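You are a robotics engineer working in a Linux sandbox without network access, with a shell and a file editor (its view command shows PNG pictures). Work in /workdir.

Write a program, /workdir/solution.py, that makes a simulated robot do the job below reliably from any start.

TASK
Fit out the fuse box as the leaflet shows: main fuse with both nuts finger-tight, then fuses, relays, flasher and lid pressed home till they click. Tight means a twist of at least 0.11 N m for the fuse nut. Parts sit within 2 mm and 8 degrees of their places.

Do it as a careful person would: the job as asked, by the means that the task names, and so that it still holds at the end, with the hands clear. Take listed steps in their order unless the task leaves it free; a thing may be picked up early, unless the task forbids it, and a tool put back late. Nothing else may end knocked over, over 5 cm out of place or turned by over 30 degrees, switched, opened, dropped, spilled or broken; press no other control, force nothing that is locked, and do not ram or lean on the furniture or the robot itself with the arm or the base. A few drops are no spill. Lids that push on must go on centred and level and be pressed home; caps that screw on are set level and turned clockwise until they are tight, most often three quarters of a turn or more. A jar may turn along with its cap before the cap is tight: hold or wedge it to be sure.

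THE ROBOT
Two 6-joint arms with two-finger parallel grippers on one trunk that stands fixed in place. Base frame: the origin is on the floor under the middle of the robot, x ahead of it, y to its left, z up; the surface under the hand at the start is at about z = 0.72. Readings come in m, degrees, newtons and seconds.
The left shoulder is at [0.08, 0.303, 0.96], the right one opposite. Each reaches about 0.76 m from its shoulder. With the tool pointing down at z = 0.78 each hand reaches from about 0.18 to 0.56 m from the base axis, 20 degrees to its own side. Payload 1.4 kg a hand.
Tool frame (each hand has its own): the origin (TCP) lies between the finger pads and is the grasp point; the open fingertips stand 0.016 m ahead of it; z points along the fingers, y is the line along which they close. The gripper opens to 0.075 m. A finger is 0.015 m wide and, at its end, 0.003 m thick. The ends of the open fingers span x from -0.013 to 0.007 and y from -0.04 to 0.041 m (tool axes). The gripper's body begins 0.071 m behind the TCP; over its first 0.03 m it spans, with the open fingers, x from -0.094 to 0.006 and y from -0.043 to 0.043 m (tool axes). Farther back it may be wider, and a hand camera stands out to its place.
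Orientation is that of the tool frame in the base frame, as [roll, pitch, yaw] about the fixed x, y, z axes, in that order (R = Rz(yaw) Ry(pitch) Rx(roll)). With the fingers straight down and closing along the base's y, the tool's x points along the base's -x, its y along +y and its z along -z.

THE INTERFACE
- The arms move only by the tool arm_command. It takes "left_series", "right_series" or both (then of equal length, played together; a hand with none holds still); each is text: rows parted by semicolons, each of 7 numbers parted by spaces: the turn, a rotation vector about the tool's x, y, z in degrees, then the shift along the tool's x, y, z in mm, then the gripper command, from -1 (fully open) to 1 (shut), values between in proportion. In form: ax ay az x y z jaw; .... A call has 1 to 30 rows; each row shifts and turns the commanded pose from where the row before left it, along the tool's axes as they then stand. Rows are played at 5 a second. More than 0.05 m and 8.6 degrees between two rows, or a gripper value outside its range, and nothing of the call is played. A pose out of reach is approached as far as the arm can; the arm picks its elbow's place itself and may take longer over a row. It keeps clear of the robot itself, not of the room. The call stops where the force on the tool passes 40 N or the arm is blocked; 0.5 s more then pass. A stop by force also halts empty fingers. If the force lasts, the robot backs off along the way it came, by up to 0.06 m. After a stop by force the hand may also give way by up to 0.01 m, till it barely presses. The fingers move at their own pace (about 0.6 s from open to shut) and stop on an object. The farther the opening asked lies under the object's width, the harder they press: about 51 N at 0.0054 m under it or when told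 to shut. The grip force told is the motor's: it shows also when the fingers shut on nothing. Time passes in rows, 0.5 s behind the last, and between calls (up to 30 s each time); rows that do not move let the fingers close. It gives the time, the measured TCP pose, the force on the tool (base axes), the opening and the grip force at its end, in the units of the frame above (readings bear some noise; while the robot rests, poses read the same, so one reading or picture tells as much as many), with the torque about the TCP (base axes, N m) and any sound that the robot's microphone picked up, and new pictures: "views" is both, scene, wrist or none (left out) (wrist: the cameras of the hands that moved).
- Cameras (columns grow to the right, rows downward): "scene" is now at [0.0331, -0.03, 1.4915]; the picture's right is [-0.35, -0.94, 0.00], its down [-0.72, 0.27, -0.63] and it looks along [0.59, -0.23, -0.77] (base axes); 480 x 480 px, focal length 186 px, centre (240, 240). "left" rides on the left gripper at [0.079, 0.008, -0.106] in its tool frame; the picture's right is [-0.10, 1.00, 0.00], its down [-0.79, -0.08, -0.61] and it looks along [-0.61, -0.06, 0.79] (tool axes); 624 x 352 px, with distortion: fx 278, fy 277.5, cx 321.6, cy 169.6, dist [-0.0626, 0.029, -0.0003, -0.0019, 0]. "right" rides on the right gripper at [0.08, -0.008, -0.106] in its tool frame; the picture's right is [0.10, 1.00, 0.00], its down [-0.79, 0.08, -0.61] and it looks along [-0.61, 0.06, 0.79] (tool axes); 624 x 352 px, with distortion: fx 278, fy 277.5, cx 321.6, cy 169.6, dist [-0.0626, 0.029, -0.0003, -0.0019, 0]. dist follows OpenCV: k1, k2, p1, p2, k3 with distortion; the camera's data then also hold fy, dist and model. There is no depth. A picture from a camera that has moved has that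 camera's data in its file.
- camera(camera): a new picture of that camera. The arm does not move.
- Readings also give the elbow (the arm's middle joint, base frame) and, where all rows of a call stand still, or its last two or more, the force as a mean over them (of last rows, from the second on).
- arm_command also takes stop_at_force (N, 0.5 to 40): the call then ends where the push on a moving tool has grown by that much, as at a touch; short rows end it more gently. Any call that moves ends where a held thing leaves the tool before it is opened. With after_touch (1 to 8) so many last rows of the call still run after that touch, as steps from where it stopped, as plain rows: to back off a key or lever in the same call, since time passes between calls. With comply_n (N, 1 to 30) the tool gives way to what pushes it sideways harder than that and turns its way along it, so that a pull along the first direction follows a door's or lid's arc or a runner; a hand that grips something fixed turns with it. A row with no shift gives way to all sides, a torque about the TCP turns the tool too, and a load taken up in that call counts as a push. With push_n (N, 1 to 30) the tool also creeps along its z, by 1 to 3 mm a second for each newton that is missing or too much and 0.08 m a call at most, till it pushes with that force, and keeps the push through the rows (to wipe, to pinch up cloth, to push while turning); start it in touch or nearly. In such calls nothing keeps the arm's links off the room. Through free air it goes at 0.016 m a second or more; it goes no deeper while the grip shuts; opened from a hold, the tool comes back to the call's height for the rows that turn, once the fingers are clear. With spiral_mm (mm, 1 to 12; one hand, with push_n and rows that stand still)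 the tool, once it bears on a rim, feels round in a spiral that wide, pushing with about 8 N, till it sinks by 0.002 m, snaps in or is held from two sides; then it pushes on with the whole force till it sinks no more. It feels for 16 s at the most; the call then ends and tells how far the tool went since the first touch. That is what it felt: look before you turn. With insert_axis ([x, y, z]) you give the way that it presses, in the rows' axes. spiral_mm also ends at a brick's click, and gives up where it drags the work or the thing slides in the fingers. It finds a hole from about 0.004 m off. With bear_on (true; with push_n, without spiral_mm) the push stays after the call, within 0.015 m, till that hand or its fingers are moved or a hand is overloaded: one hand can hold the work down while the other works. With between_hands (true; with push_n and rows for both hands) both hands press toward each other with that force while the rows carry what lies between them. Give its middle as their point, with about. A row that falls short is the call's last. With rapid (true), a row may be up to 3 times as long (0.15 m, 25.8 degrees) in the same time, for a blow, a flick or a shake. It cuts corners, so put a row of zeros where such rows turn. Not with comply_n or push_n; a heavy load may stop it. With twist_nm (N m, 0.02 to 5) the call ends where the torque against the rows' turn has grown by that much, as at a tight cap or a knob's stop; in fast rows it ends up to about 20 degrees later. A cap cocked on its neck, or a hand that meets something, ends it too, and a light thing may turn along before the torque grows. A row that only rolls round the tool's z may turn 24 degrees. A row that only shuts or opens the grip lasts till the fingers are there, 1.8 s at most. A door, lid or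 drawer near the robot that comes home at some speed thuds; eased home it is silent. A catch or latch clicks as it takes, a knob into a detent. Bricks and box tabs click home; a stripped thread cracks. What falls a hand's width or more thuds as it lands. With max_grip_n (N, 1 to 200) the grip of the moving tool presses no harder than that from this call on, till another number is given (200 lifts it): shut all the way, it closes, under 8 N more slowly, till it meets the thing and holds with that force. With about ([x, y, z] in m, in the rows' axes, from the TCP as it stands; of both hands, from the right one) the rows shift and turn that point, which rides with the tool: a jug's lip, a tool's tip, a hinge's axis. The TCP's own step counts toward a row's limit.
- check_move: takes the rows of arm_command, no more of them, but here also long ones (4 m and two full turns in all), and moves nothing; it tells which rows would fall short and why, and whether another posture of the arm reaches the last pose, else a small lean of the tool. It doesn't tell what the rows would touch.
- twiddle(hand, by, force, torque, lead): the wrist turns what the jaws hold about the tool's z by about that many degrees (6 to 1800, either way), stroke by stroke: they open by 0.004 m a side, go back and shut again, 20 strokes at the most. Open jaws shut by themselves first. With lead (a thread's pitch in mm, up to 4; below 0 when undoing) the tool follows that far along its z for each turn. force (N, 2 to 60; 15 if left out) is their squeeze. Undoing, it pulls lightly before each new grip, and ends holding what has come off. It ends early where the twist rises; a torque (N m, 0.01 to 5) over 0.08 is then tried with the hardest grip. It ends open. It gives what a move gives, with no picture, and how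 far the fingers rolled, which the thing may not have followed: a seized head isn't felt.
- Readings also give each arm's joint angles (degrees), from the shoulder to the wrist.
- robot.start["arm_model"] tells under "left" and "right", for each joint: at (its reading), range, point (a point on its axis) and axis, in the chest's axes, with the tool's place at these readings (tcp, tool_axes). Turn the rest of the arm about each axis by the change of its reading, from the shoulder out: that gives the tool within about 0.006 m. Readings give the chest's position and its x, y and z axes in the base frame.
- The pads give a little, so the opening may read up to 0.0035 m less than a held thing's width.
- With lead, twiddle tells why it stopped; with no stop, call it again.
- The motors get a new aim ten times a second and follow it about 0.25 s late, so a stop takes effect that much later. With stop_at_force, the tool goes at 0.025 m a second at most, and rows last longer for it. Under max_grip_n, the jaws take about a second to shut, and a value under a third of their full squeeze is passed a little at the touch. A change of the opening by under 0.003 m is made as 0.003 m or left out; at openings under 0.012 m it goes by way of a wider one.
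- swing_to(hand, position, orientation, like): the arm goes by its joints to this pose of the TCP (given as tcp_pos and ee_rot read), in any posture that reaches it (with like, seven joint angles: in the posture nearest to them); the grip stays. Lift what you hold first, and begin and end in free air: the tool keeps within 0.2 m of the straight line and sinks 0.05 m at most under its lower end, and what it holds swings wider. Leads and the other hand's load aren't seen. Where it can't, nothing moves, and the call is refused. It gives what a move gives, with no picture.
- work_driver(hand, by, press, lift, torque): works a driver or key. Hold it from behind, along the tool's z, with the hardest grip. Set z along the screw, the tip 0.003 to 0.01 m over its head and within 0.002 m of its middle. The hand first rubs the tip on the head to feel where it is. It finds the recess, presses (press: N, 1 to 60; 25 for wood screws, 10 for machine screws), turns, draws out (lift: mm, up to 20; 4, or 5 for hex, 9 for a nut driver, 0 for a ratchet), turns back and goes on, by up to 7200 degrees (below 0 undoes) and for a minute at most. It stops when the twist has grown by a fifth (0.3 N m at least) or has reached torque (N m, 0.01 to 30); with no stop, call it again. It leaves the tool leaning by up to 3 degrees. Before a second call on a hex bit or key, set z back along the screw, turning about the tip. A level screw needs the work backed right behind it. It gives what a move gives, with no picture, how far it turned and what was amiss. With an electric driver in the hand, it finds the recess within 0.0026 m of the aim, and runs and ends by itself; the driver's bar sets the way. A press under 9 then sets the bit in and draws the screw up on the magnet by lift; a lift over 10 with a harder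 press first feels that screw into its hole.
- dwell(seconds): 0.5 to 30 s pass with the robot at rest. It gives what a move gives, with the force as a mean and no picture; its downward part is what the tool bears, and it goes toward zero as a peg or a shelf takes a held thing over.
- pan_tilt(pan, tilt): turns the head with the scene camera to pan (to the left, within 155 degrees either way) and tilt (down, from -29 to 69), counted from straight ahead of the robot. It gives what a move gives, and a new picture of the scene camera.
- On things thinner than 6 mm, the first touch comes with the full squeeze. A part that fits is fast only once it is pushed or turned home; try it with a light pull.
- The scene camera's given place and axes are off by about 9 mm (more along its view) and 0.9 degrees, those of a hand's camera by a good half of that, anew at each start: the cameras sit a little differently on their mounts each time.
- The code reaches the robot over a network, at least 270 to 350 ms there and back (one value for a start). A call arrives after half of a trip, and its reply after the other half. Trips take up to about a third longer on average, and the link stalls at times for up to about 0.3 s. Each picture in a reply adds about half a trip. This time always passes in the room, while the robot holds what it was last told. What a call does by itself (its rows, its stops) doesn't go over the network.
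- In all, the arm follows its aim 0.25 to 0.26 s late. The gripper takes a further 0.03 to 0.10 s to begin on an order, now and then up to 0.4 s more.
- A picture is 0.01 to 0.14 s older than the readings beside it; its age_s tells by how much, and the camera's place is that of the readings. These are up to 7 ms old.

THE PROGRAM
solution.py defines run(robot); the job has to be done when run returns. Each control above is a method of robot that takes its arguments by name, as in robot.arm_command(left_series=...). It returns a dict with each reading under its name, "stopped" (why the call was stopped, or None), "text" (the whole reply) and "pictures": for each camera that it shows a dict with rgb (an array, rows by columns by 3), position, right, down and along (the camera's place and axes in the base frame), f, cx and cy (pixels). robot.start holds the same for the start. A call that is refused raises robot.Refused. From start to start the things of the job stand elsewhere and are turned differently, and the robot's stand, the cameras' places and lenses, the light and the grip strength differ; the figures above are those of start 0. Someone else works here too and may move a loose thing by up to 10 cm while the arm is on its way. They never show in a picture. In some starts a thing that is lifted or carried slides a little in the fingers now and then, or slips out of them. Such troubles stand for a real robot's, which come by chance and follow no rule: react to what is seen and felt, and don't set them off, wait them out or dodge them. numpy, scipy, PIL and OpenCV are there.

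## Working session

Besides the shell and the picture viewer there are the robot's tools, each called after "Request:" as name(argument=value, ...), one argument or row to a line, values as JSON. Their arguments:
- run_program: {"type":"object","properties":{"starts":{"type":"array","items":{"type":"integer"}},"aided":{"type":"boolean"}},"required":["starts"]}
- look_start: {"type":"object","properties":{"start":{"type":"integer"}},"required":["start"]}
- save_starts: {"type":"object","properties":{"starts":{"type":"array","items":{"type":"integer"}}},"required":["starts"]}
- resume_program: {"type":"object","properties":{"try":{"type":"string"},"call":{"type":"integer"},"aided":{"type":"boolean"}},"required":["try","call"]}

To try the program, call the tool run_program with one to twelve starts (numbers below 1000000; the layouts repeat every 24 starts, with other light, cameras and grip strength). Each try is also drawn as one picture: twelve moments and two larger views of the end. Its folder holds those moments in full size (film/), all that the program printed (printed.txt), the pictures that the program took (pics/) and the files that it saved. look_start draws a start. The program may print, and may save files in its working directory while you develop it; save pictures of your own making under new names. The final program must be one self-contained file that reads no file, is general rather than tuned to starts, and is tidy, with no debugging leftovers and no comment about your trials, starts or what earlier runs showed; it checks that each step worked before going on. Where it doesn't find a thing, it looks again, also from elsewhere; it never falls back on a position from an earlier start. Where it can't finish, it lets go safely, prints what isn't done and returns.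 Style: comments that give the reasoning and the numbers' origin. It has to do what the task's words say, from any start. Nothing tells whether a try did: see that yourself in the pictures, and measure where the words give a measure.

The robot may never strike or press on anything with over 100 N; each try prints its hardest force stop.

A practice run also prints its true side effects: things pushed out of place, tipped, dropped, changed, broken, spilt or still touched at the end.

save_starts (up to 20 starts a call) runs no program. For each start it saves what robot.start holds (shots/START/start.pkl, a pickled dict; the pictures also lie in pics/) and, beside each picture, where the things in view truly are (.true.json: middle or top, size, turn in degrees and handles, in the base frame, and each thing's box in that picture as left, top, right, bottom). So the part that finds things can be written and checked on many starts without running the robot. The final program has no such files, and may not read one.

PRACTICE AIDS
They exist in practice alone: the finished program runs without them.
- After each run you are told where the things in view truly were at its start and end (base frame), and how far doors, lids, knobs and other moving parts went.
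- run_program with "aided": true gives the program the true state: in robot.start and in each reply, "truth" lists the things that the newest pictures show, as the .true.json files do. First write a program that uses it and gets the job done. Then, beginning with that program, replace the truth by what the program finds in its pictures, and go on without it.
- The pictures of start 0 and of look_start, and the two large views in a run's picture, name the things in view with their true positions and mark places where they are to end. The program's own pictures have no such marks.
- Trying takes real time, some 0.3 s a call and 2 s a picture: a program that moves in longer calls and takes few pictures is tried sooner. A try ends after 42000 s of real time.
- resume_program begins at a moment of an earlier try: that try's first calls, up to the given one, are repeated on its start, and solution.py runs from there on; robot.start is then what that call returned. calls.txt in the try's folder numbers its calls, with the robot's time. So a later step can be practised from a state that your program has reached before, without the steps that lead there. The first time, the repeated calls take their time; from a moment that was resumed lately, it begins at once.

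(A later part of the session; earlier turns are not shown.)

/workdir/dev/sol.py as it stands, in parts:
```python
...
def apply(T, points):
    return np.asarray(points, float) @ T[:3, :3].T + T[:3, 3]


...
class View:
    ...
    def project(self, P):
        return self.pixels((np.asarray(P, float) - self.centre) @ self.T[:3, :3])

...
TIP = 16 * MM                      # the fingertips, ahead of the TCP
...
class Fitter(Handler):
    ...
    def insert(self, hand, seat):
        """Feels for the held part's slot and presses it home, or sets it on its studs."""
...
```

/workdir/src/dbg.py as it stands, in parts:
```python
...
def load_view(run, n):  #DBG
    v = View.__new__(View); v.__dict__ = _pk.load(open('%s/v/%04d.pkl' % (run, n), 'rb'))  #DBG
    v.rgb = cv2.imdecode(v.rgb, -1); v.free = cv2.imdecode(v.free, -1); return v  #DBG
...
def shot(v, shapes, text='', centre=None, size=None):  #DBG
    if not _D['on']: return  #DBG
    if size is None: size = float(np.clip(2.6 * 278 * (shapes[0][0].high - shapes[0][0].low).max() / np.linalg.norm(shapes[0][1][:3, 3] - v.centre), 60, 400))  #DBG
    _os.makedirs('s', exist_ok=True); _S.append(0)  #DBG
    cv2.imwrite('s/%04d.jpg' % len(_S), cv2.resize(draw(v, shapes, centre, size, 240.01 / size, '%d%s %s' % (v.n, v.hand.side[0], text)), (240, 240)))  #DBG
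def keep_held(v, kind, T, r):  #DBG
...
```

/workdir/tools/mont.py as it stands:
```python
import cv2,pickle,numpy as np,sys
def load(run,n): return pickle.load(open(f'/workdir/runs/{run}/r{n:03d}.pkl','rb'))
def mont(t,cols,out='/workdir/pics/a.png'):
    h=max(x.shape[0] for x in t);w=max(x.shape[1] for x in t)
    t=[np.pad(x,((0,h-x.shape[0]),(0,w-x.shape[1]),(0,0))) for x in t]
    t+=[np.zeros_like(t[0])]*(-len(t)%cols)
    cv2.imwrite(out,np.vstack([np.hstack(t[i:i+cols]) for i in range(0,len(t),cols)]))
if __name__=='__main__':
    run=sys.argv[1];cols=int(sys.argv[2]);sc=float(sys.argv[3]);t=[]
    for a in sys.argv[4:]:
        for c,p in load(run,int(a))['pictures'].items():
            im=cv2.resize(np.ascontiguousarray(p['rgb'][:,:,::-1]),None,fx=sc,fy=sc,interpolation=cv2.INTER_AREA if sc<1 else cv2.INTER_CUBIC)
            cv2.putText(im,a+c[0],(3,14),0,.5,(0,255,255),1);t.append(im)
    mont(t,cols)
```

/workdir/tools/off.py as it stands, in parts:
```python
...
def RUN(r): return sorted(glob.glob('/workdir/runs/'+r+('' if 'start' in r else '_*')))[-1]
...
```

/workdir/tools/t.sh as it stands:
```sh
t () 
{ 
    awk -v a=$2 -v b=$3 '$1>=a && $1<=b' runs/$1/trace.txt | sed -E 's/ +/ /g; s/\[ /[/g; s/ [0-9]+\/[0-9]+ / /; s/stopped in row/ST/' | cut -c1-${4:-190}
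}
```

Request:
run_program(
  starts=[24,25,26,27,29,31,34,35,36,38,42,43],
)

```text
start 24: the program ran to its end; ended at 2766 s after 1265 calls; force stops 0; side effects: fb link1 is still touched; picture: runs/044_start24/film.png
truly, at the start (base frame, m): main fuse middle [0.423, 0.042, 0.726], turned 75.0 degrees; ten amp fuse middle [0.687, -0.377, 0.722], turned -41.0 degrees; fifteen amp fuse middle [0.418, -0.273, 0.722], turned -97.0 degrees; twenty amp fuse middle [0.669, -0.528, 0.722], turned -92.0 degrees; ten amp fuse middle [0.311, -0.423, 0.722], turned 39.0 degrees; thirty amp fuse middle [0.712, -0.108, 0.722], turned -74.0 degrees; fifteen amp fuse middle [0.568, -0.592, 0.722], turned 131.0 degrees; five amp fuse middle [0.674, -0.088, 0.722], turned 121.0 degrees; twenty amp fuse middle [0.314, -0.214, 0.722], turned -153.0 degrees; horn relay middle [0.728, -0.453, 0.734], turned 116.0 degrees; fan relay middle [0.699, -0.28, 0.734], turned -164.0 degrees; pump relay middle [0.415, -0.172, 0.734], turned -63.0 degrees; flasher unit middle [0.475, -0.566, 0.734], turned -99.0 degrees; cartridge fuse middle [0.368, -0.269, 0.726], turned 63.0 degrees; cartridge fuse middle [0.677, -0.597, 0.726], turned 82.0 degrees; fuse nut middle [0.445, -0.114, 0.725], turned -123.0 degrees
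truly, at the end (base frame, m): main fuse middle [0.423, 0.042, 0.726], turned 75.0 degrees; twenty amp fuse middle [0.669, -0.528, 0.722], turned -92.0 degrees; horn relay middle [0.728, -0.453, 0.734], turned 116.0 degrees; fan relay middle [0.699, -0.28, 0.734], turned -164.0 degrees; pump relay middle [0.415, -0.172, 0.734], turned -63.0 degrees; flasher unit middle [0.475, -0.566, 0.734], turned -99.0 degrees; cartridge fuse middle [0.666, -0.593, 0.761], turned 83.0 degrees; fuse nut middle [0.445, -0.114, 0.725], turned -123.0 degrees; fuse box lid middle [0.673, 0.062, 0.749], turned -178.0 degrees; fuse block middle [0.517, -0.438, 0.728], turned -100.0 degrees; long lead boot middle [0.633, 0.417, 0.728], turned -10.0 degrees
Not done: main fuse, left nut, right nut, 30 A cartridge, 40 A cartridge, horn relay, fan relay, pump relay, flasher, 10 A fuse of slot 1, 15 A fuse of slot 2, 20 A fuse of slot 3, 10 A fuse of slot 4, 30 A fuse of slot 5, 15 A fuse of slot 6, 5 A fuse of slot 7, 20 A fuse of slot 8, lid

start 25: the program ran to its end; ended at 5768 s after 2489 calls; force stops 0; side effects: none; picture: runs/044_start25/film.png
truly, at the start (base frame, m): main fuse middle [0.47, 0.251, 0.726], turned -153.0 degrees; ten amp fuse middle [0.619, -0.101, 0.722], turned 93.0 degrees; fifteen amp fuse middle [0.381, -0.269, 0.722], turned 156.0 degrees; ten amp fuse middle [0.333, 0.048, 0.722], turned -12.0 degrees; thirty amp fuse middle [0.694, -0.231, 0.722], turned 144.0 degrees; fifteen amp fuse middle [0.747, -0.249, 0.722], turned -111.0 degrees; five amp fuse middle [0.58, -0.317, 0.722], turned -49.0 degrees; twenty amp fuse middle [0.364, 0.1, 0.722], turned 54.0 degrees; horn relay middle [0.62, -0.177, 0.734], turned -87.0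 degrees; fan relay middle [0.266, -0.015, 0.734], turned -11.0 degrees; pump relay middle [0.594, 0.151, 0.734], turned 130.0 degrees; flasher unit middle [0.373, -0.047, 0.734], turned -52.0 degrees; cartridge fuse middle [0.375, -0.155, 0.726], turned 41.0 degrees; cartridge fuse middle [0.472, -0.346, 0.726], turned 12.0 degrees; fuse nut middle [0.592, 0.038, 0.725], turned -134.0 degrees; fuse nut middle [0.367, 0.197, 0.725], turned 120.0 degrees
truly, at the end (base frame, m): main fuse middle [0.482, 0.045, 0.757], turned 92.0 degrees; ten amp fuse middle [0.436, 0.096, 0.751], turned -87.0 degrees; fifteen amp fuse middle [0.433, 0.136, 0.751], turned -87.0 degrees; twenty amp fuse middle [0.434, 0.116, 0.751], turned -87.0 degrees; ten amp fuse middle [0.432, 0.156, 0.751], turned -87.0 degrees; thirty amp fuse middle [0.437, 0.076, 0.751], turned -87.0 degrees; fifteen amp fuse middle [0.438, 0.056, 0.752], turned -87.0 degrees; five amp fuse middle [0.438, 0.036, 0.751], turned -87.0 degrees; twenty amp fuse middle [0.439, 0.016, 0.751], turned 93.0 degrees; horn relay middle [0.519, 0.161, 0.755], turned -87.0 degrees; fan relay middle [0.521, 0.114, 0.755], turned -87.0 degrees; pump relay middle [0.524, 0.067, 0.755], turned -87.0 degrees; flasher unit middle [0.527, 0.021, 0.756], turned -87.0 degrees; cartridge fuse middle [0.476, 0.163, 0.747], turned -87.0 degrees; cartridge fuse middle [0.478, 0.125, 0.747], turned 93.0 degrees; fuse nut middle [0.481, 0.071, 0.758], turned -103.0 degrees
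The fuse box is fitted out.

start 26: the simulator could not run this start; take another

start 27: the program ran to its end; ended at 5886 s after 2519 calls; force stops 0; side effects: none; picture: runs/044_start27/film.png
truly, at the start (base frame, m): main fuse middle [0.268, 0.255, 0.726], turned -102.0 degrees; ten amp fuse middle [0.617, -0.233, 0.722], turned -136.0 degrees; twenty amp fuse middle [0.619, -0.176, 0.722], turned -163.0 degrees; ten amp fuse middle [0.451, -0.165, 0.726], turned 90.0 degrees; thirty amp fuse middle [0.36, -0.146, 0.722], turned -64.0 degrees; fifteen amp fuse middle [0.297, -0.241, 0.722], turned -12.0 degrees; five amp fuse middle [0.623, -0.122, 0.722], turned -152.0 degrees; twenty amp fuse middle [0.281, -0.309, 0.722], turned -39.0 degrees; horn relay middle [0.353, -0.421, 0.734], turned -37.0 degrees; fan relay middle [0.613, 0.019, 0.734], turned 42.0 degrees; pump relay middle [0.609, -0.049, 0.734], turned 36.0 degrees; flasher unit middle [0.304, -0.076, 0.734], turned -170.0 degrees; cartridge fuse middle [0.5, -0.442, 0.726], turned 111.0 degrees; cartridge fuse middle [0.651, -0.425, 0.726], turned -102.0 degrees; fuse nut middle [0.347, 0.01, 0.725], turned -167.0 degrees; fuse nut middle [0.257, -0.081, 0.725], turned -115.0 degrees
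truly, at the end (base frame, m): main fuse middle [0.476, -0.094, 0.757], turned 86.0 degrees; ten amp fuse middle [0.436, -0.038, 0.751], turned 86.0 degrees; fifteen amp fuse middle [0.433, -0.077, 0.751], turned 86.0 degrees; twenty amp fuse middle [0.429, -0.117, 0.751], turned 86.0 degrees; ten amp fuse middle [0.44, 0.022, 0.751], turned -94.0 degrees; thirty amp fuse middle [0.434, -0.057, 0.751], turned 86.0 degrees; fifteen amp fuse middle [0.438, 0.002, 0.751], turned -94.0 degrees; five amp fuse middle [0.431, -0.097, 0.751], turned 86.0 degrees; twenty amp fuse middle [0.437, -0.018, 0.751], turned 86.0 degrees; horn relay middle [0.527, 0.016, 0.755], turned -94.0 degrees; fan relay middle [0.524, -0.031, 0.755], turned -93.0 degrees; pump relay middle [0.52, -0.078, 0.755], turned -94.0 degrees; flasher unit middle [0.516, -0.124, 0.756], turned 87.0 degrees; cartridge fuse middle [0.485, 0.023, 0.747], turned -94.0 degrees; cartridge fuse middle [0.482, -0.015, 0.747], turned -94.0 degrees; fuse nut middle [0.478, -0.069, 0.758], turned 106.0 degrees
The fuse box is fitted out.

start 29: the simulator could not run this start; take another

start 31: the simulator could not run this start; take another

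start 34: the program ran to its end; ended at 7418 s after 3287 calls; force stops 0; side effects: fb fuse5 is still touched; picture: runs/044_start34/film.png
truly, at the start (base frame, m): main fuse middle [0.421, 0.164, 0.726], turned 2.0 degrees; ten amp fuse middle [0.281, -0.294, 0.722], turned -150.0 degrees; fifteen amp fuse middle [0.376, 0.018, 0.722], turned -173.0 degrees; twenty amp fuse middle [0.379, -0.297, 0.722], turned 146.0 degrees; thirty amp fuse middle [0.494, -0.154, 0.722], turned 67.0 degrees; fifteen amp fuse middle [0.526, -0.134, 0.73], turned 159.0 degrees; five amp fuse middle [0.403, -0.111, 0.722], turned 71.0 degrees; twenty amp fuse middle [0.292, -0.023, 0.722], turned -80.0 degrees; horn relay middle [0.695, -0.232, 0.734], turned -118.0 degrees; fan relay middle [0.57, -0.453, 0.734], turned -119.0 degrees; pump relay middle [0.353, -0.169, 0.734], turned 3.0 degrees; flasher unit middle [0.322, -0.213, 0.734], turned 148.0 degrees; cartridge fuse middle [0.253, -0.359, 0.726], turned 123.0 degrees; cartridge fuse middle [0.611, -0.026, 0.726], turned 17.0 degrees; fuse nut middle [0.585, 0.208, 0.725], turned 173.0 degrees; fuse nut middle [0.608, 0.024, 0.725], turned 49.0 degrees
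truly, at the end (base frame, m): main fuse middle [0.493, -0.062, 0.757], turned 85.0 degrees; ten amp fuse middle [0.46, 0.055, 0.751], turned -96.0 degrees; fifteen amp fuse middle [0.458, 0.035, 0.751], turned -96.0 degrees; ten amp fuse middle [0.454, -0.005, 0.751], turned -96.0 degrees; thirty amp fuse middle [0.452, -0.025, 0.751], turned 84.0 degrees; fifteen amp fuse middle [0.45, -0.044, 0.751], turned 84.0 degrees; five amp fuse middle [0.403, -0.111, 0.722], turned 71.0 degrees; twenty amp fuse middle [0.457, 0.015, 0.751], turned -96.0 degrees; horn relay middle [0.547, 0.046, 0.755], turned -95.0 degrees; fan relay middle [0.542, 0.0, 0.755], turned -96.0 degrees; pump relay middle [0.538, -0.047, 0.755], turned -96.0 degrees; flasher unit middle [0.533, -0.093, 0.756], turned 84.0 degrees; cartridge fuse middle [0.298, 0.06, 0.731], turned -60.0 degrees; cartridge fuse middle [0.501, 0.017, 0.747], turned -95.0 degrees; fuse nut middle [0.491, -0.087, 0.758], turned -14.0 degrees; fuse box lid middle [0.622, 0.375, 0.749], turned -106.0 degrees
time

start 35: the program did not end by itself; ended at 388 s after 177 calls; force stops 0; side effects: none; picture: runs/044_start35/film.png
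truly, at the start (base frame, m): main fuse middle [0.376, 0.184, 0.726], turned -157.0 degrees; ten amp fuse middle [0.458, 0.093, 0.722], turned 142.0 degrees; fifteen amp fuse middle [0.439, 0.027, 0.722], turned 178.0 degrees; ten amp fuse middle [0.427, 0.125, 0.722], turned 43.0 degrees; thirty amp fuse middle [0.718, 0.154, 0.722], turned -165.0 degrees; five amp fuse middle [0.333, 0.04, 0.722], turned 114.0 degrees; twenty amp fuse middle [0.41, 0.038, 0.722], turned -163.0 degrees; horn relay middle [0.565, -0.04, 0.737], turned -83.0 degrees; fan relay middle [0.53, 0.22, 0.737], turned 97.0 degrees; pump relay middle [0.633, -0.349, 0.734], turned -17.0 degrees; flasher unit middle [0.358, -0.16, 0.734], turned 94.0 degrees; cartridge fuse middle [0.5, -0.332, 0.726], turned 111.0 degrees; cartridge fuse middle [0.437, -0.024, 0.726], turned -107.0 degrees; fuse nut middle [0.393, 0.059, 0.725], turned -14.0 degrees; fuse box lid middle [0.372, 0.375, 0.749], turned -5.0 degrees
truly, at the end (base frame, m): main fuse middle [0.376, 0.184, 0.726], turned -157.0 degrees; ten amp fuse middle [0.458, 0.093, 0.722], turned 142.0 degrees; fifteen amp fuse middle [0.439, 0.027, 0.722], turned 178.0 degrees; twenty amp fuse middle [0.761, -0.171, 0.722], turned 153.0 degrees; ten amp fuse middle [0.427, 0.125, 0.722], turned 43.0 degrees; thirty amp fuse middle [0.718, 0.154, 0.722], turned -165.0 degrees; fifteen amp fuse middle [0.654, -0.008, 0.722], turned 143.0 degrees; five amp fuse middle [0.333, 0.04, 0.722], turned 114.0 degrees; twenty amp fuse middle [0.41, 0.038, 0.722], turned -163.0 degrees; horn relay middle [0.565, -0.04, 0.737], turned -83.0 degrees; fan relay middle [0.53, 0.22, 0.737], turned 97.0 degrees; pump relay middle [0.633, -0.349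, 0.734], turned -17.0 degrees; flasher unit middle [0.358, -0.16, 0.734], turned 94.0 degrees; cartridge fuse middle [0.5, -0.332, 0.726], turned 111.0 degrees; fuse nut middle [0.548, 0.31, 0.725], turned 115.0 degrees; fuse nut middle [0.393, 0.059, 0.725], turned -14.0 degrees

start 36: the program ran to its end; ended at 7755 s after 3450 calls; force stops 0; side effects: none; picture: runs/044_start36/film.png
truly, at the start (base frame, m): main fuse middle [0.539, 0.206, 0.726], turned 22.0 degrees; ten amp fuse middle [0.317, -0.158, 0.722], turned 65.0 degrees; fifteen amp fuse middle [0.675, -0.315, 0.722], turned -158.0 degrees; twenty amp fuse middle [0.48, 0.077, 0.722], turned 140.0 degrees; ten amp fuse middle [0.479, 0.032, 0.722], turned 174.0 degrees; thirty amp fuse middle [0.404, 0.074, 0.722], turned -160.0 degrees; fifteen amp fuse middle [0.69, -0.41, 0.722], turned -9.0 degrees; five amp fuse middle [0.344, -0.219, 0.722], turned 79.0 degrees; twenty amp fuse middle [0.392, -0.404, 0.722], turned 65.0 degrees; horn relay middle [0.42, -0.037, 0.734], turned 60.0 degrees; fan relay middle [0.763, -0.31, 0.734], turned -35.0 degrees; pump relay middle [0.736, 0.055, 0.734], turned 80.0 degrees; flasher unit middle [0.34, -0.289, 0.734], turned -89.0 degrees; cartridge fuse middle [0.398, -0.288, 0.726], turned 83.0 degrees; cartridge fuse middle [0.752, -0.226, 0.726], turned -178.0 degrees; fuse nut middle [0.459, -0.073, 0.725], turned -160.0 degrees
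truly, at the end (base frame, m): main fuse middle [0.586, -0.078, 0.757], turned -106.0 degrees; ten amp fuse middle [0.317, -0.158, 0.722], turned 65.0 degrees; fifteen amp fuse middle [0.675, -0.315, 0.722], turned -158.0 degrees; twenty amp fuse middle [0.48, 0.077, 0.722], turned 140.0 degrees; ten amp fuse middle [0.479, 0.032, 0.722], turned 174.0 degrees; thirty amp fuse middle [0.404, 0.074, 0.722], turned -160.0 degrees; five amp fuse middle [0.344, -0.219, 0.722], turned 79.0 degrees; twenty amp fuse middle [0.392, -0.404, 0.722], turned 65.0 degrees; horn relay middle [0.656, 0.021, 0.755], turned -104.0 degrees; fan relay middle [0.644, -0.024, 0.755], turned -104.0 degrees; pump relay middle [0.736, 0.055, 0.734], turned 80.0 degrees; flasher unit middle [0.34, -0.289, 0.734], turned -89.0 degrees; fuse box lid middle [0.716, 0.219, 0.749], turned 144.0 degrees; fuse box leaflet middle [0.94, -0.077, 0.853], turned -104.0 degrees; fuse block middle [0.525, -0.283, 0.728], turned -101.0 degrees
time

start 38: the program ran to its end; ended at 7949 s after 3486 calls; force stops 0; side effects: none; picture: runs/044_start38/film.png
truly, at the start (base frame, m): main fuse middle [0.333, 0.08, 0.726], turned -50.0 degrees; ten amp fuse middle [0.586, -0.444, 0.722], turned 81.0 degrees; fifteen amp fuse middle [0.351, -0.243, 0.722], turned 98.0 degrees; twenty amp fuse middle [0.322, -0.435, 0.722], turned -143.0 degrees; ten amp fuse middle [0.359, -0.364, 0.722], turned -154.0 degrees; thirty amp fuse middle [0.631, -0.44, 0.722], turned 154.0 degrees; fifteen amp fuse middle [0.66, -0.122, 0.722], turned 5.0 degrees; five amp fuse middle [0.601, -0.357, 0.722], turned 22.0 degrees; twenty amp fuse middle [0.603, -0.181, 0.722], turned -48.0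 degrees; horn relay middle [0.308, -0.212, 0.734], turned -86.0 degrees; fan relay middle [0.439, -0.208, 0.737], turned -95.0 degrees; pump relay middle [0.631, -0.261, 0.734], turned -97.0 degrees; flasher unit middle [0.272, -0.347, 0.734], turned 89.0 degrees; cartridge fuse middle [0.603, -0.131, 0.726], turned -109.0 degrees; cartridge fuse middle [0.343, -0.017, 0.726], turned -57.0 degrees; fuse nut middle [0.309, 0.185, 0.725], turned 128.0 degrees
truly, at the end (base frame, m): main fuse middle [0.493, -0.131, 0.757], turned -95.0 degrees; ten amp fuse middle [0.454, -0.074, 0.751], turned 85.0 degrees; fifteen amp fuse middle [0.458, -0.034, 0.751], turned -95.0 degrees; twenty amp fuse middle [0.446, -0.154, 0.751], turned 85.0 degrees; ten amp fuse middle [0.459, -0.014, 0.751], turned 85.0 degrees; thirty amp fuse middle [0.452, -0.094, 0.751], turned 85.0 degrees; fifteen amp fuse middle [0.45, -0.114, 0.751], turned 85.0 degrees; five amp fuse middle [0.448, -0.134, 0.751], turned 85.0 degrees; twenty amp fuse middle [0.455, -0.054, 0.751], turned -95.0 degrees; horn relay middle [0.546, -0.022, 0.755], turned -95.0 degrees; fan relay middle [0.32, 0.002, 0.738], turned 120.0 degrees; pump relay middle [0.538, -0.116, 0.755], turned -95.0 degrees; flasher unit middle [0.533, -0.162, 0.756], turned -94.0 degrees; cartridge fuse middle [0.503, -0.014, 0.747], turned -94.0 degrees; cartridge fuse middle [0.5, -0.052, 0.747], turned -95.0 degrees; fuse nut middle [0.491, -0.156, 0.758], turned 104.0 degrees
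time

start 42: the program ran to its end; ended at 8891 s after 3650 calls; force stops 0; side effects: fb flasher is still touched; picture: runs/044_start42/film.png
truly, at the start (base frame, m): main fuse middle [0.247, 0.086, 0.726], turned 18.0 degrees; ten amp fuse middle [0.69, 0.167, 0.722], turned 16.0 degrees; fifteen amp fuse middle [0.655, 0.092, 0.722], turned 23.0 degrees; twenty amp fuse middle [0.729, 0.094, 0.722], turned -153.0 degrees; ten amp fuse middle [0.72, -0.011, 0.722], turned -135.0 degrees; thirty amp fuse middle [0.505, 0.116, 0.727], turned -50.0 degrees; fifteen amp fuse middle [0.507, 0.097, 0.722], turned 60.0 degrees; five amp fuse middle [0.339, -0.009, 0.722], turned 12.0 degrees; twenty amp fuse middle [0.364, -0.083, 0.722], turned -170.0 degrees; horn relay middle [0.613, 0.202, 0.734], turned -125.0 degrees; fan relay middle [0.277, 0.04, 0.734], turned -108.0 degrees; pump relay middle [0.509, 0.248, 0.734], turned 11.0 degrees; flasher unit middle [0.353, 0.078, 0.734], turned -55.0 degrees; cartridge fuse middle [0.441, -0.114, 0.726], turned -134.0 degrees; cartridge fuse middle [0.692, 0.018, 0.726], turned 86.0 degrees; fuse nut middle [0.373, 0.038, 0.725], turned 146.0 degrees
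truly, at the end (base frame, m): main fuse middle [0.426, 0.16, 0.757], turned 119.0 degrees; ten amp fuse middle [0.69, 0.167, 0.722], turned 16.0 degrees; fifteen amp fuse middle [0.655, 0.092, 0.722], turned 23.0 degrees; twenty amp fuse middle [0.733, 0.093, 0.722], turned 26.0 degrees; ten amp fuse middle [0.721, -0.011, 0.722], turned 44.0 degrees; thirty amp fuse middle [0.505, 0.116, 0.727], turned -50.0 degrees; fifteen amp fuse middle [0.507, 0.097, 0.722], turned 60.0 degrees; five amp fuse middle [0.339, -0.009, 0.722], turned 12.0 degrees; twenty amp fuse middle [0.364, -0.083, 0.722], turned -170.0 degrees; horn relay middle [0.406, 0.28, 0.755], turned -60.0 degrees; pump relay middle [0.453, 0.198, 0.755], turned -60.0 degrees; flasher unit middle [0.385, -0.045, 0.786], turned -84.0 degrees; cartridge fuse middle [0.706, 0.011, 0.726], turned 83.0 degrees; fuse box lid middle [0.236, 0.54, 0.749], turned 129.0 degrees; fuse block middle [0.531, -0.039, 0.728], turned -70.0 degrees
The right nut was not found.
time

start 43: the program ran to its end; ended at 7671 s after 3405 calls; force stops 0; side effects: none; picture: runs/044_start43/film.png
truly, at the start (base frame, m): main fuse middle [0.439, 0.184, 0.726], turned -123.0 degrees; ten amp fuse middle [0.355, -0.168, 0.722], turned 13.0 degrees; fifteen amp fuse middle [0.645, -0.278, 0.722], turned -122.0 degrees; twenty amp fuse middle [0.47, -0.179, 0.73], turned -10.0 degrees; ten amp fuse middle [0.375, -0.099, 0.722], turned -147.0 degrees; thirty amp fuse middle [0.408, -0.182, 0.722], turned 172.0 degrees; fifteen amp fuse middle [0.427, -0.134, 0.722], turned -130.0 degrees; five amp fuse middle [0.3, -0.295, 0.722], turned 164.0 degrees; twenty amp fuse middle [0.643, -0.188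, 0.722], turned 89.0 degrees; horn relay middle [0.652, -0.402, 0.734], turned 152.0 degrees; fan relay middle [0.4, -0.015, 0.734], turned 173.0 degrees; pump relay middle [0.374, -0.383, 0.734], turned 45.0 degrees; flasher unit middle [0.272, -0.126, 0.734], turned 119.0 degrees; cartridge fuse middle [0.506, -0.476, 0.726], turned 95.0 degrees; cartridge fuse middle [0.656, -0.137, 0.726], turned 35.0 degrees; fuse nut middle [0.678, -0.001, 0.725], turned -171.0 degrees
truly, at the end (base frame, m): main fuse middle [0.521, -0.116, 0.757], turned 80.0 degrees; ten amp fuse middle [0.487, -0.057, 0.751], turned 80.0 degrees; fifteen amp fuse middle [0.48, -0.096, 0.751], turned 80.0 degrees; twenty amp fuse middle [0.491, -0.037, 0.751], turned 79.0 degrees; ten amp fuse middle [0.498, 0.002, 0.751], turned -100.0 degrees; thirty amp fuse middle [0.484, -0.076, 0.751], turned 80.0 degrees; fifteen amp fuse middle [0.494, -0.017, 0.751], turned 80.0 degrees; five amp fuse middle [0.476, -0.116, 0.751], turned 80.0 degrees; twenty amp fuse middle [0.472, -0.135, 0.751], turned 80.0 degrees; horn relay middle [0.583, -0.014, 0.755], turned -101.0 degrees; fan relay middle [0.575, -0.06, 0.755], turned -101.0 degrees; pump relay middle [0.566, -0.106, 0.755], turned -100.0 degrees; flasher unit middle [0.558, -0.151, 0.756], turned -100.0 degrees; cartridge fuse middle [0.542, -0.002, 0.747], turned -101.0 degrees; cartridge fuse middle [0.535, -0.039, 0.747], turned -100.0 degrees; fuse nut middle [0.319, 0.0, 0.727], turned -90.0 degrees
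time
```

```bash
cd /workdir; cat runs/044_start35/printed.txt | tail -5; tail -qn1 runs/044_start*/trace.txt | cut -c1-40; dmesg 2>/dev/null | tail -3; tools/story 044_start24 'TROUBLE|RESULT|DRAG|PICK|LAY|checkpoint (found|calib|gath)' 150 | head -24
```

```text
1262 2766.0 5172/569 send r tip [ 670.02
2465 5768.2 10165/309 send l tip [254.19
232 533.7 1050/50 rebase r tip [ 537.04 
2500 5886.1 10300/318 send r tip [ 252.4
243 551.3 1459/68 send r tip [ 568.67 -3
247 569.2 748/34 send l tip [586.78 106.
3272 7417.7 12603/407 send r tip [450.22
176 387.5 345/8 send l tip [664.15 100.8
3422 7755.2 12603/313 send l tip [730.55
3468 7949.2 12602/369 send l tip [325.39
3603 8891.2 12603/629 send l tip [378.95
3384 7671.0 12601/343 send l tip [319.19
== 044_start24
[96 31 230] checkpoint calibrated
[250 81 569] checkpoint found
[250 81 569] DRAG 40 A cartridge right [-56.29 32.5 0 ] [-30.05 77.06 53.04 2.6 86.87 85.57] [-0 0.74 -0.67]
[277 89 645] DRAG 40 A cartridge right [-56.29 32.5 0 ] [-30.06 77.01 53.16 2.54 86.87 85.57] [-0 0.74 -0.67]
[307 97 719] PICK 40 A cartridge right [1 -0 -0] [0 -1 0] 50 0 0.0100 0.0300
[341 99 797] TROUBLE there is no place for the 40 A cartridge 
[344 99 805] TROUBLE there is no place for the 40 A cartridge 
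[347 99 812] TROUBLE there is no place for the 40 A cartridge 
[350 99 819] TROUBLE there is no place for the 40 A cartridge 
[353 99 827] TROUBLE there is no place for the 40 A cartridge 
[356 99 835] TROUBLE there is no place for the 40 A cartridge 
[359 99 843] TROUBLE there is no place for the 40 A cartridge 
[362 99 851] TROUBLE there is no place for the 40 A cartridge 
[365 99 860] TROUBLE there is no place for the 40 A cartridge 
[368 99 869] TROUBLE there is no place for the 40 A cartridge 
[371 99 878] TROUBLE there is no place for the 40 A cartridge 
[374 99 887] TROUBLE there is no place for the 40 A cartridge 
[377 99 898] TROUBLE there is no place for the 40 A cartridge 
[380 99 906] TROUBLE there is no place for the 40 A cartridge 
[383 99 913] TROUBLE there is no place for the 40 A cartridge 
[386 99 921] TROUBLE there is no place for the 40 A cartridge 
[389 99 928] TROUBLE there is no place for the 40 A cartridge 
[392 99 935] TROUBLE there is no place for the 40 A cartridge 
```

```bash
cd /workdir; for s in 25 27 34 36 38 42 43; do tools/story 044_start$s 'TROUBLE|DRAG' 120 | head -24; done
```

```text
== 044_start25
[249 81 569] DRAG 30 A#5 right [-15 0 0] [1.81 71.37 58.47 15.22 87.79 89.33] [-0 0.59 -0.81]
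[277 88 670] DRAG 15 A#6 right [-77.27 -20.71 0 ] [-0.51 78.84 55.02 -4.96 86.99 90.27] [-0 0.79 -0.62]
[305 95 743] DRAG 15 A#6 right [-77.27 -20.71 0 ] [-0.52 79.04 54.58 -4.72 86.99 90.28] [-0 0.79 -0.62]
[330 102 811] DRAG 15 A#6 right [-82.1 -22 0 ] [-0.46 80.23 51.98 -3.31 87.02 90.3 ] [-0 0.79 -0.62]
[1088 318 2869] TROUBLE the 30 A cartridge is not where it was 
[2088 633 4970] DRAG 15 A#6 right [-45 0 0] [-0.59 74.35 57.91 4.73 87.36 89.76] [0 0.69 -0.72]
== 044_start27
== 044_start34
[405 131 1069] DRAG 15 A#6 right [57.96 -15.53 0 ] [14.28 59.12 70.55 44.68 88.35 83.43] [-0 0.14 -0.99]
[1299 450 3371] TROUBLE the 30 A cartridge did not click 
[1456 469 3695] TROUBLE the 30 A cartridge could not be brought to its seat 
[1615 486 4005] TROUBLE the 30 A cartridge could not be brought to its seat 
[1779 503 4323] TROUBLE the 30 A cartridge could not be brought to its seat 
[1931 520 4619] TROUBLE the 30 A cartridge could not be brought to its seat 
[2481 745 5724] TROUBLE the fan relay did not go in 
== 044_start36
[248 81 561] DRAG 40 A cartridge right [-77.27 -20.71 0 ] [1.92 82.08 46.07 2.44 88.15 88.83] [-0 0.79 -0.62]
[292 89 673] DRAG 40 A cartridge right [-65 0 0] [1.71 78.8 53.35 -1.45 87.79 88.58] [-0 0.79 -0.62]
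[327 97 769] DRAG 40 A cartridge right [-65 0 0] [1.79 78.69 53.57 -1.56 87.78 88.58] [-0 0.79 -0.62]
[359 105 865] DRAG fan relay right [-82.27 47.5 0 ] [4.1 79.32 51.68 -4.33 95.26 -86.04] [-0 -0.83 -0.56]
[387 113 944] DRAG pump relay left [-70.71 70.71 0 ] [17.07 84.65 38.36 -1.47 89.39 58.23] [-0.43 -0.75 -0.5 ]
[427 121 1057] DRAG pump relay left [-70.71 70.71 0 ] [17.19 84.69 38.34 -1.49 89.39 58.23] [-0.43 -0.75 -0.5 ]
[454 129 1160] DRAG pump relay left [-70.71 70.71 0 ] [17.23 84.33 39.13 -1.89 89.38 58.24] [-0.43 -0.75 -0.5 ]
[518 141 1339] TROUBLE the fingers missed the main fuse 
[552 147 1428] TROUBLE the fingers missed the main fuse 
[883 297 2151] TROUBLE the left nut did not go in 
[2630 1008 5910] DRAG 40 A cartridge right [-62.79 16.82 0 ] [9.6 78.62 49.24 7.92 118.86 93.86] [-0.28 0.74 -0.61]
[2667 1016 5995] DRAG 40 A cartridge right [-62.79 16.82 0 ] [9.51 78.53 49.38 7.87 118.87 93.86] [-0.28 0.74 -0.61]
[2696 1024 6066] DRAG 40 A cartridge right [-62.79 16.82 0 ] [9.55 78.66 49.13 7.99 118.86 93.86] [-0.28 0.74 -0.61]
[2730 1032 6145] DRAG 40 A cartridge right [-62.79 16.82 0 ] [9.49 78.56 49.33 7.9 118.87 93.86] [-0.28 0.74 -0.61]
[2763 1040 6222] DRAG 40 A cartridge right [-62.79 16.82 0 ] [9.5 78.77 48.9 8.11 118.87 93.86] [-0.28 0.74 -0.61]
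[2795 1048 6303] DRAG 40 A cartridge right [-62.79 16.82 0 ] [9.43 79.13 48.09 8.53 118.87 93.85] [-0.28 0.74 -0.61]
[2822 1056 6371] TROUBLE the 40 A cartridge could not be brought to its seat 
[2843 1061 6419] DRAG 40 A cartridge right [-62.79 16.82 0 ] [9.43 79.03 48.24 8.48 118.87 93.85] [-0.28 0.74 -0.61]
[2873 1069 6490] DRAG 40 A cartridge right [-67.61 18.12 0 ] [9.34 79.47 47.28 8.97 118.87 93.84] [-0.28 0.74 -0.61]
[2905 1077 6572] DRAG 40 A cartridge right [-67.61 18.12 0 ] [9.3 79.7 46.81 9.2 118.88 93.83] [-0.28 0.74 -0.61]
[2934 1085 6643] DRAG 40 A cartridge right [-67.61 18.12 0 ] [9.26 79.75 46.7 9.25 118.88 93.83] [-0.28 0.74 -0.61]
[2965 1093 6715] DRAG 40 A cartridge right [-67.61 18.12 0 ] [9.29 80.12 45.91 9.65 118.88 93.82] [-0.28 0.74 -0.61]
[2994 1101 6787] DRAG 40 A cartridge right [-67.61 18.12 0 ] [9.32 80.14 45.85 9.69 118.88 93.82] [-0.28 0.74 -0.61]
== 044_start38
[256 83 624] DRAG 30 A cartridge right [-10 0 0] [17.89 67.22 60.04 23.86 91.19 -85.46] [-0 -0.47 -0.88]
[1175 349 3108] TROUBLE no handover was found for the horn relay 
[1289 375 3373] TROUBLE the right arm was stopped: stopped in row 19 (right hand): the held thing left the tool; the com
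[1405 388 3605] TROUBLE the fan relay slipped from the fingers 
[1572 405 3945] TROUBLE the fan relay could not be brought to its seat 
[1732 422 4270] TROUBLE the fan relay could not be brought to its seat 
[1908 439 4622] TROUBLE the fan relay could not be brought to its seat 
[2349 568 5562] TROUBLE the right arm was stopped: stopped in row 21 (right hand): the held thing left the tool; the com
[3133 735 7254] TROUBLE the fan relay could not be brought to its seat 
[3307 752 7613] TROUBLE the fan relay could not be brought to its seat 
== 044_start42
[392 128 1044] DRAG right nut left [-5.18 19.32 0 ] [-41.71 61.02 64.56 39.47 88.46 52.13] [-0.1 -0.18 -0.98]
[421 135 1161] DRAG right nut left [0 25 0] [-47.17 67.14 59.91 27.35 59.56 15.51] [-0.22 -0.56 -0.8 ]
[447 142 1234] DRAG right nut left [-5.18 19.32 0 ] [-41.65 56.78 74.53 25.7 87.6 52.02] [-0.17 -0.3 -0.94]
[940 294 2543] DRAG 40 A cartridge left [-56.29 32.5 0 ] [19.81 75.1 56.73 -3 85.64 85.14] [-0 -0.74 -0.67]
[972 303 2636] DRAG 40 A cartridge left [-56.29 32.5 0 ] [19.86 75.21 56.49 -2.88 85.64 85.14] [-0 -0.74 -0.67]
[1000 311 2705] DRAG 40 A cartridge left [-60.62 35 0 ] [19.84 75.55 55.76 -2.5 85.64 85.15] [-0 -0.74 -0.67]
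[1042 321 2800] DRAG 20 A#3 left [-73.61 42.5 0 ] [22.06 78.11 51.98 -1.22 92.47 -88.81] [-0 0.74 -0.67]
[1079 330 2884] DRAG 20 A#3 left [-73.61 42.5 0 ] [20.81 76.96 53.47 -0.23 116.59 90.65] [-0.28 -0.74 -0.61]
[1109 337 2958] DRAG 20 A#3 left [-73.61 42.5 0 ] [21.94 78.66 50.78 -0.57 92.46 -88.82] [-0 0.74 -0.67]
[1137 345 3025] TROUBLE no grip can lift the 10 A#4 
[1154 349 3068] DRAG 10 A#4 right [-50 -86.6 0 ] [20.51 90.16 26.03 16.77 89.82 88.24] [-0 0.74 -0.67]
[1183 356 3136] TROUBLE no grip can lift the 10 A#4 
[1513 432 4012] TROUBLE the right nut is not where it was 
[1542 438 4082] TROUBLE the fingers missed the right nut 
[2044 585 5310] TROUBLE the fingers missed the 30 A cartridge 
[2110 593 5440] TROUBLE the fingers missed the 30 A cartridge 
[2172 600 5562] TROUBLE the fingers missed the 30 A cartridge 
[2270 627 5759] DRAG 40 A cartridge left [-60.62 35 0 ] [19.82 75.67 55.51 -2.35 85.64 85.15] [-0 -0.74 -0.67]
[2300 635 5830] DRAG 40 A cartridge left [-60.62 35 0 ] [19.85 75.68 55.45 -2.31 85.65 85.15] [-0 -0.74 -0.67]
[2332 643 5903] DRAG 40 A cartridge left [-60.62 35 0 ] [19.85 75.79 55.21 -2.18 85.65 85.15] [-0 -0.74 -0.67]
[2368 651 5983] DRAG 40 A cartridge left [-60.62 35 0 ] [19.86 76.12 54.56 -1.86 85.65 85.16] [-0 -0.74 -0.67]
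[2405 659 6065] DRAG 40 A cartridge left [-60.62 35 0 ] [19.91 76.46 53.81 -1.45 85.66 85.17] [-0 -0.74 -0.67]
[2442 667 6146] DRAG 40 A cartridge left [-60.62 35 0 ] [19.9 76.59 53.49 -1.27 85.66 85.17] [-0 -0.74 -0.67]
== 044_start43
[250 81 577] DRAG left nut right [-42.5 73.61 0 ] [21.48 79.74 41.56 17.14 86.45 85.75] [-0 0.64 -0.77]
[281 88 698] DRAG left nut left [-10.61 10.61 0 ] [17.09 71.98 55.27 20.57 86.68 89.39] [-0 -0.59 -0.81]
[309 96 778] TROUBLE out of the left arm's reach 
[325 100 818] DRAG left nut left [-2.59 9.66 0 ] [16.91 70.2 59.21 18.5 86.63 89.32] [-0 -0.59 -0.81]
[560 138 1435] TROUBLE the left nut could not be brought to its seat 
[720 154 1808] TROUBLE the left nut could not be brought to its seat 
[885 170 2175] TROUBLE the left nut could not be brought to its seat 
[1058 186 2535] TROUBLE the left nut could not be brought to its seat 
[1217 202 2874] TROUBLE the left nut could not be brought to its seat 
[2307 490 5341] TROUBLE the fingers missed the 15 A#2 
[2426 522 5598] DRAG 20 A#3 right [-0 -20 0] [12.02 53.85 79.79 45.41 89.27 54.33] [0 -0 -1]
[3180 693 7228] TROUBLE the left nut could not be brought to its seat 
[3337 709 7565] TROUBLE the left nut could not be brought to its seat 
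```

```bash
cd /workdir; source tools/t.sh; grep -nE "^\[(2[67][0-9][0-9]) " runs/044_start36/log.txt | sed -E 's/ +/ /g' | grep -vE " box " | sed -n 8,30p | cut -c1-150; t 044_start36 2680 2688 200; cat tools/shots tools/vv
```

```text
1788:[2620 1004 5890] settled 9 [-0.22 -0.52 -0.44] elbow 56
1790:[2622 1005 5894] at [ 1.54 -0.1 9.15] [-0.33 -0.14 0.3 ] [-1.17 0.07 1.15] 
1791:[2623 1005 5897] pressed 5.0 [-4.14 1.98 8.53]
1793:[2625 1006 5900] at [ 1.42 -0.03 6.13] [-0.31 -0.11 0.33] [ 2.13 -1.55 3.47] 
1794:[2626 1006 5903] pressed 12.0 [-3.84 1.46 15.61]
1796:[2628 1007 5906] at [ 1.46 -0.09 0.55] [-0.26 -0.08 0.37] [-3.33 1.53 5.73] heard: snap
1797:[2630 1008 5910] RESULT 30 A cartridge
1798:[2630 1008 5910] checkpoint done 30 A cartridge
1799:[2630 1008 5910] DRAG 40 A cartridge right [-62.79 16.82 0. ] [ 9.6 78.62 49.24 7.92 118.86 93.86] [-0.28 0.74 -0.61]
1800:[2635 1009 5927] locate 40 A cartridge 0.98 shown 1.00 True [-0.28 0.6 -0.13] [ 0.17 -0.13 3.17]
1801:[2635 1009 5927] print green 0.151 0.060
1802:[2644 1009 5942] settled 8 [0.07 1.04 0.11] elbow 52
1803:[2645 1010 5943] locate 40 A cartridge 0.98 shown 1.00 True [-0.02 0.41 -0.08] [ 0.15 -0.06 -0.35]
1804:[2648 1010 5949] settled 3 [0.21 0.64 0.29] elbow 49
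1805:[2650 1010 5956] dragged [-1. -0.5 -0.5]
1806:[2660 1014 5978] faces cartridge [0.95 2.8 0.85 2.61 0.56 1.69]
1807:[2660 1014 5978] cand green cartridge 0.95 [ 188.43 -151.08 -21.86] True
1808:[2660 1014 5978] print green 0.060 0.060
1809:[2667 1016 5995] faces cartridge [0.95 2.62 0.84 2.34 0.51 1.38]
1810:[2667 1016 5995] cand green cartridge 0.95 [ 187.75 -150.46 -21.75] True
1811:[2667 1016 5995] print green 0.138 0.014
1812:[2667 1016 5995] FOUND 40 A cartridge 0.95 [ 0.74 -0.23 0.73] [ 1. 0. -0.]
1813:[2667 1016 5995] DRAG 40 A cartridge right [-62.79 16.82 0. ] [ 9.51 78.53 49.38 7.87 118.87 93.86] [-0.28 0.74 -0.61]
2680 6030.1 send r tip [663.58 -218.73 766.11] q [13.28 57.59 84.6 -2.98 122.52 98.29] F [-0.3 0.3 1. ] M [0.04 -0.01 0.03] op 0.0 39.3 
2681 6034.9 send r tip [608.01 -238.23 817.61] q [-3.7 67.42 38.82 65.11 73.59 78.43] F [0.4 0.7 -0.4] M [0. -0.03 0.02] op 0.0 38.9 
2682 6036.1 rebase r tip [608.06 -237.92 817.7 ] q [-3.67 67.41 38.81 65.11 73.59 78.49] F [-0.3 0. 0.2] M [0.02 0. 0.03] op 0.0 39.6 
2683 6037.3 send r tip [608.06 -237.92 817.7 ] q [-3.67 67.41 38.81 65.11 73.59 78.49] F [-0.39 0.1 -0.06] M [-0.03 0.04 0.03] op 0.0 39.4 
2684 6040.7 send r tip [679.16 -254.39 811.32] q [-0.08 64.64 48.42 39.79 89. 87.4 ] F [2.7 0. -0.1] M [0. 0.07 -0.01] op 0.0 39.3 
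2685 6041.9 rebase r tip [679.22 -254.93 811.45] q [-0.12 64.62 48.42 39.8 89.01 87.42] F [2.2 0.2 -0.1] M [-0.02 0.03 -0.03] op 0.0 39.9 
2686 6043.2 send r tip [679.22 -254.93 811.45] q [-0.12 64.62 48.42 39.8 89.01 87.42] F [1.47 -0.18 -0.2 ] M [-0.02 0. 0.04] op 0.0 39.3 
2687 6045.8 send r tip [678.03 -177.49 809.22] q [6.63 67.79 42.09 43. 89.4 87.3 ] F [3.2 0.6 -0.4] M [-0.05 0.03 0. ] op 0.0 39.2 
2688 6047.1 rebase r tip [678.15 -177.14 809.36] q [6.67 67.81 42.02 43.03 89.47 87.32] F [-0.4 1.1 0.2] M [0.01 0.02 0. ] op 0.0 39.3 
#!/usr/bin/env python3
# shots RUN [first [last [cols]]]
import sys,glob,cv2;sys.path.insert(0,'/workdir/tools');from mont import mont
r=sys.argv[1];run=sorted(glob.glob('/workdir/runs/'+r+('' if 'start' in r else '_*')))[-1]
F=sorted(glob.glob(run+'/s/*.jpg'));a=[int(x) for x in sys.argv[2:]]
print(len(F));F=F[a[0] if a else 0:a[1] if len(a)>1 and a[1] else None][:40]
mont([cv2.imread(f) for f in F],a[2] if len(a)>2 else 8)
#!/usr/bin/env python3
# vv RUN cols n1 n2 ... -> pics/a.png (whole views)
import sys,glob,pickle,cv2,numpy as np;sys.path.insert(0,'/workdir/tools');from mont import mont
ims=[]
for a in sys.argv[3:]:
    r,n=a.split(':') if ':' in a else (sys.argv[1],a)
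    run=sorted(glob.glob('/workdir/runs/'+r+('' if 'start' in r else '_*')))[-1]
    d=pickle.load(open('%s/v/%04d.pkl'%(run,int(n)),'rb'));im=np.ascontiguousarray(cv2.imdecode(d['rgb'],-1)[:,:,::-1]);im=cv2.resize(im,(624,352));cv2.putText(im,n+d['side'][0],(4,16),0,.5,(0,255,255));ims.append(im)
mont(ims,int(sys.argv[2]))
```

```bash
cd /workdir; source tools/t.sh;  t 044_start36 2647 2652 200; t 044_start42 2314 2319 200; cat > tools/sv <<'E'
#!/usr/bin/env python3
# sv RUN cols first_view last_view  : shots (crops) by view number, read from their order in the log
import sys,glob,cv2,re;sys.path.insert(0,'/workdir/tools');from mont import mont
ims=[]
for spec in sys.argv[2:]:
    r,a,b=spec.split(':'); run=sorted(glob.glob('/workdir/runs/'+r+('' if 'start' in r else '_*')))[-1]
    F=sorted(glob.glob(run+'/s/*.jpg'))
    ims+=[cv2.imread(f) for f in F if '_' in f.split('/')[-1] and int(a)<=int(f.split('_')[-1][:-4])<=int(b)]
mont(ims[:40],int(sys.argv[1]))
E
chmod +x tools/sv; sed -i "s|cv2.imwrite('s/%04d.jpg' % len(_S),|cv2.imwrite('s/%04d_%d.jpg' % (len(_S), v.n),|" src/dbg.py
python3 - <<'E'
import sys; sys.path.insert(0,'/workdir/tools')
from off import *
ims=[]
for run,ns in (('044_start36',(1010,1011,107,108,115,116)),('044_start42',(637,638,323,324))):
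    for n in ns:
        v=load_view(RUN(run),n); c=v.project(apply(v.tool,(0,0,TIP)))
        im=cv2.warpAffine(v.rgb[:,:,::-1],np.array([[3,0,3*(50-c[0])],[0,3,3*(50-c[1])]]),(300,300),flags=cv2.INTER_CUBIC); im=np.ascontiguousarray(im); cv2.putText(im,str(n),(3,13),0,.5,(0,255,255)); ims.append(im)
mont(ims,5)
E
```

```text
2647 5946.8 send r tip [746.11 -233.49 742.11] q [9.68 78.57 48.26 8.47 119.21 94.5 ] F [-0.5 0.1 0.2] M [-0.01 -0.02 -0.01] op 0.0 39.6 
2648 5948.7 send r tip [742.62 -234.17 736.87] q [9.72 78.6 49. 8.4 119.19 94.48] F [2.5 0.2 -0.7] M [-0.01 -0.01 0.05] op 0.0 39.3 
2649 5951.3 send r tip [741.85 -234.65 735.13] q [9.69 78.71 49.01 8.5 119.21 94.48] F [-3.1 -0.9 1.5] M [0. -0.03 0.01] op 0.0 39.1 
2650 5956.0 send r tip [670.63 -222.68 722.89] q [12.49 65.1 80. -5.3 121.41 97.49] F [-1. -0.5 -0.5] M [0. 0.01 -0.01] op 0.0 39.1 
2651 5959.5 send r tip [663.02 -218.53 763.69] q [13.13 57.79 84.29 -2.4 121.88 98.11] F [-0.8 0.5 0.2] M [0.01 0.01 0.02] op 0.0 39.6 
2652 5964.3 send r tip [609.02 -238.89 819.77] q [-3.78 67.54 38.02 65.71 73.7 78.58] F [0.1 1. 0.1] M [0. -0.01 -0.01] op 0.0 39.5 
2314 5860.4 send l tip [696.65 17.13 732.17] q [19.81 75.97 55.1 -1.88 85.59 85.11] F [0.7 0. 1.9] M [0.01 0.05 -0.01] op 0.0 45.4 
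2315 5865.3 send l tip [630.72 52.75 720.85] q [18.53 62.58 87.11 -19.1 84.72 83.82] F [0.8 -0.4 -0.2] M [0. -0.02 -0.01] op 0.0 45.5 
2316 5868.6 send l tip [624.45 55.02 760.15] q [18.49 55.34 91.44 -16.68 84.72 83.67] F [0.4 -0.5 -0.8] M [0. -0.02 0. ] op 0.0 45.5 
2317 5873.6 send l tip [577.08 83.49 815.26] q [12.98 64.17 45.17 57.07 70.88 75.62] F [-3.1 0.6 0.1] M [-0.01 -0.04 0.01] op 0.0 45.3 
2318 5874.7 rebase l tip [577.23 82.84 815.32] q [13.04 64.31 44.9 57.19 70.88 75.65] F [0.6 0. 0.7] M [0.02 -0.01 -0.02] op 0.0 45.3 
2319 5875.9 send l tip [577.32 82.95 815.33] q [13.03 64.3 44.9 57.19 70.88 75.69] F [0.86 -0.21 0.24] M [-0.04 -0.02 -0.02] op 0.0 45.5 
```

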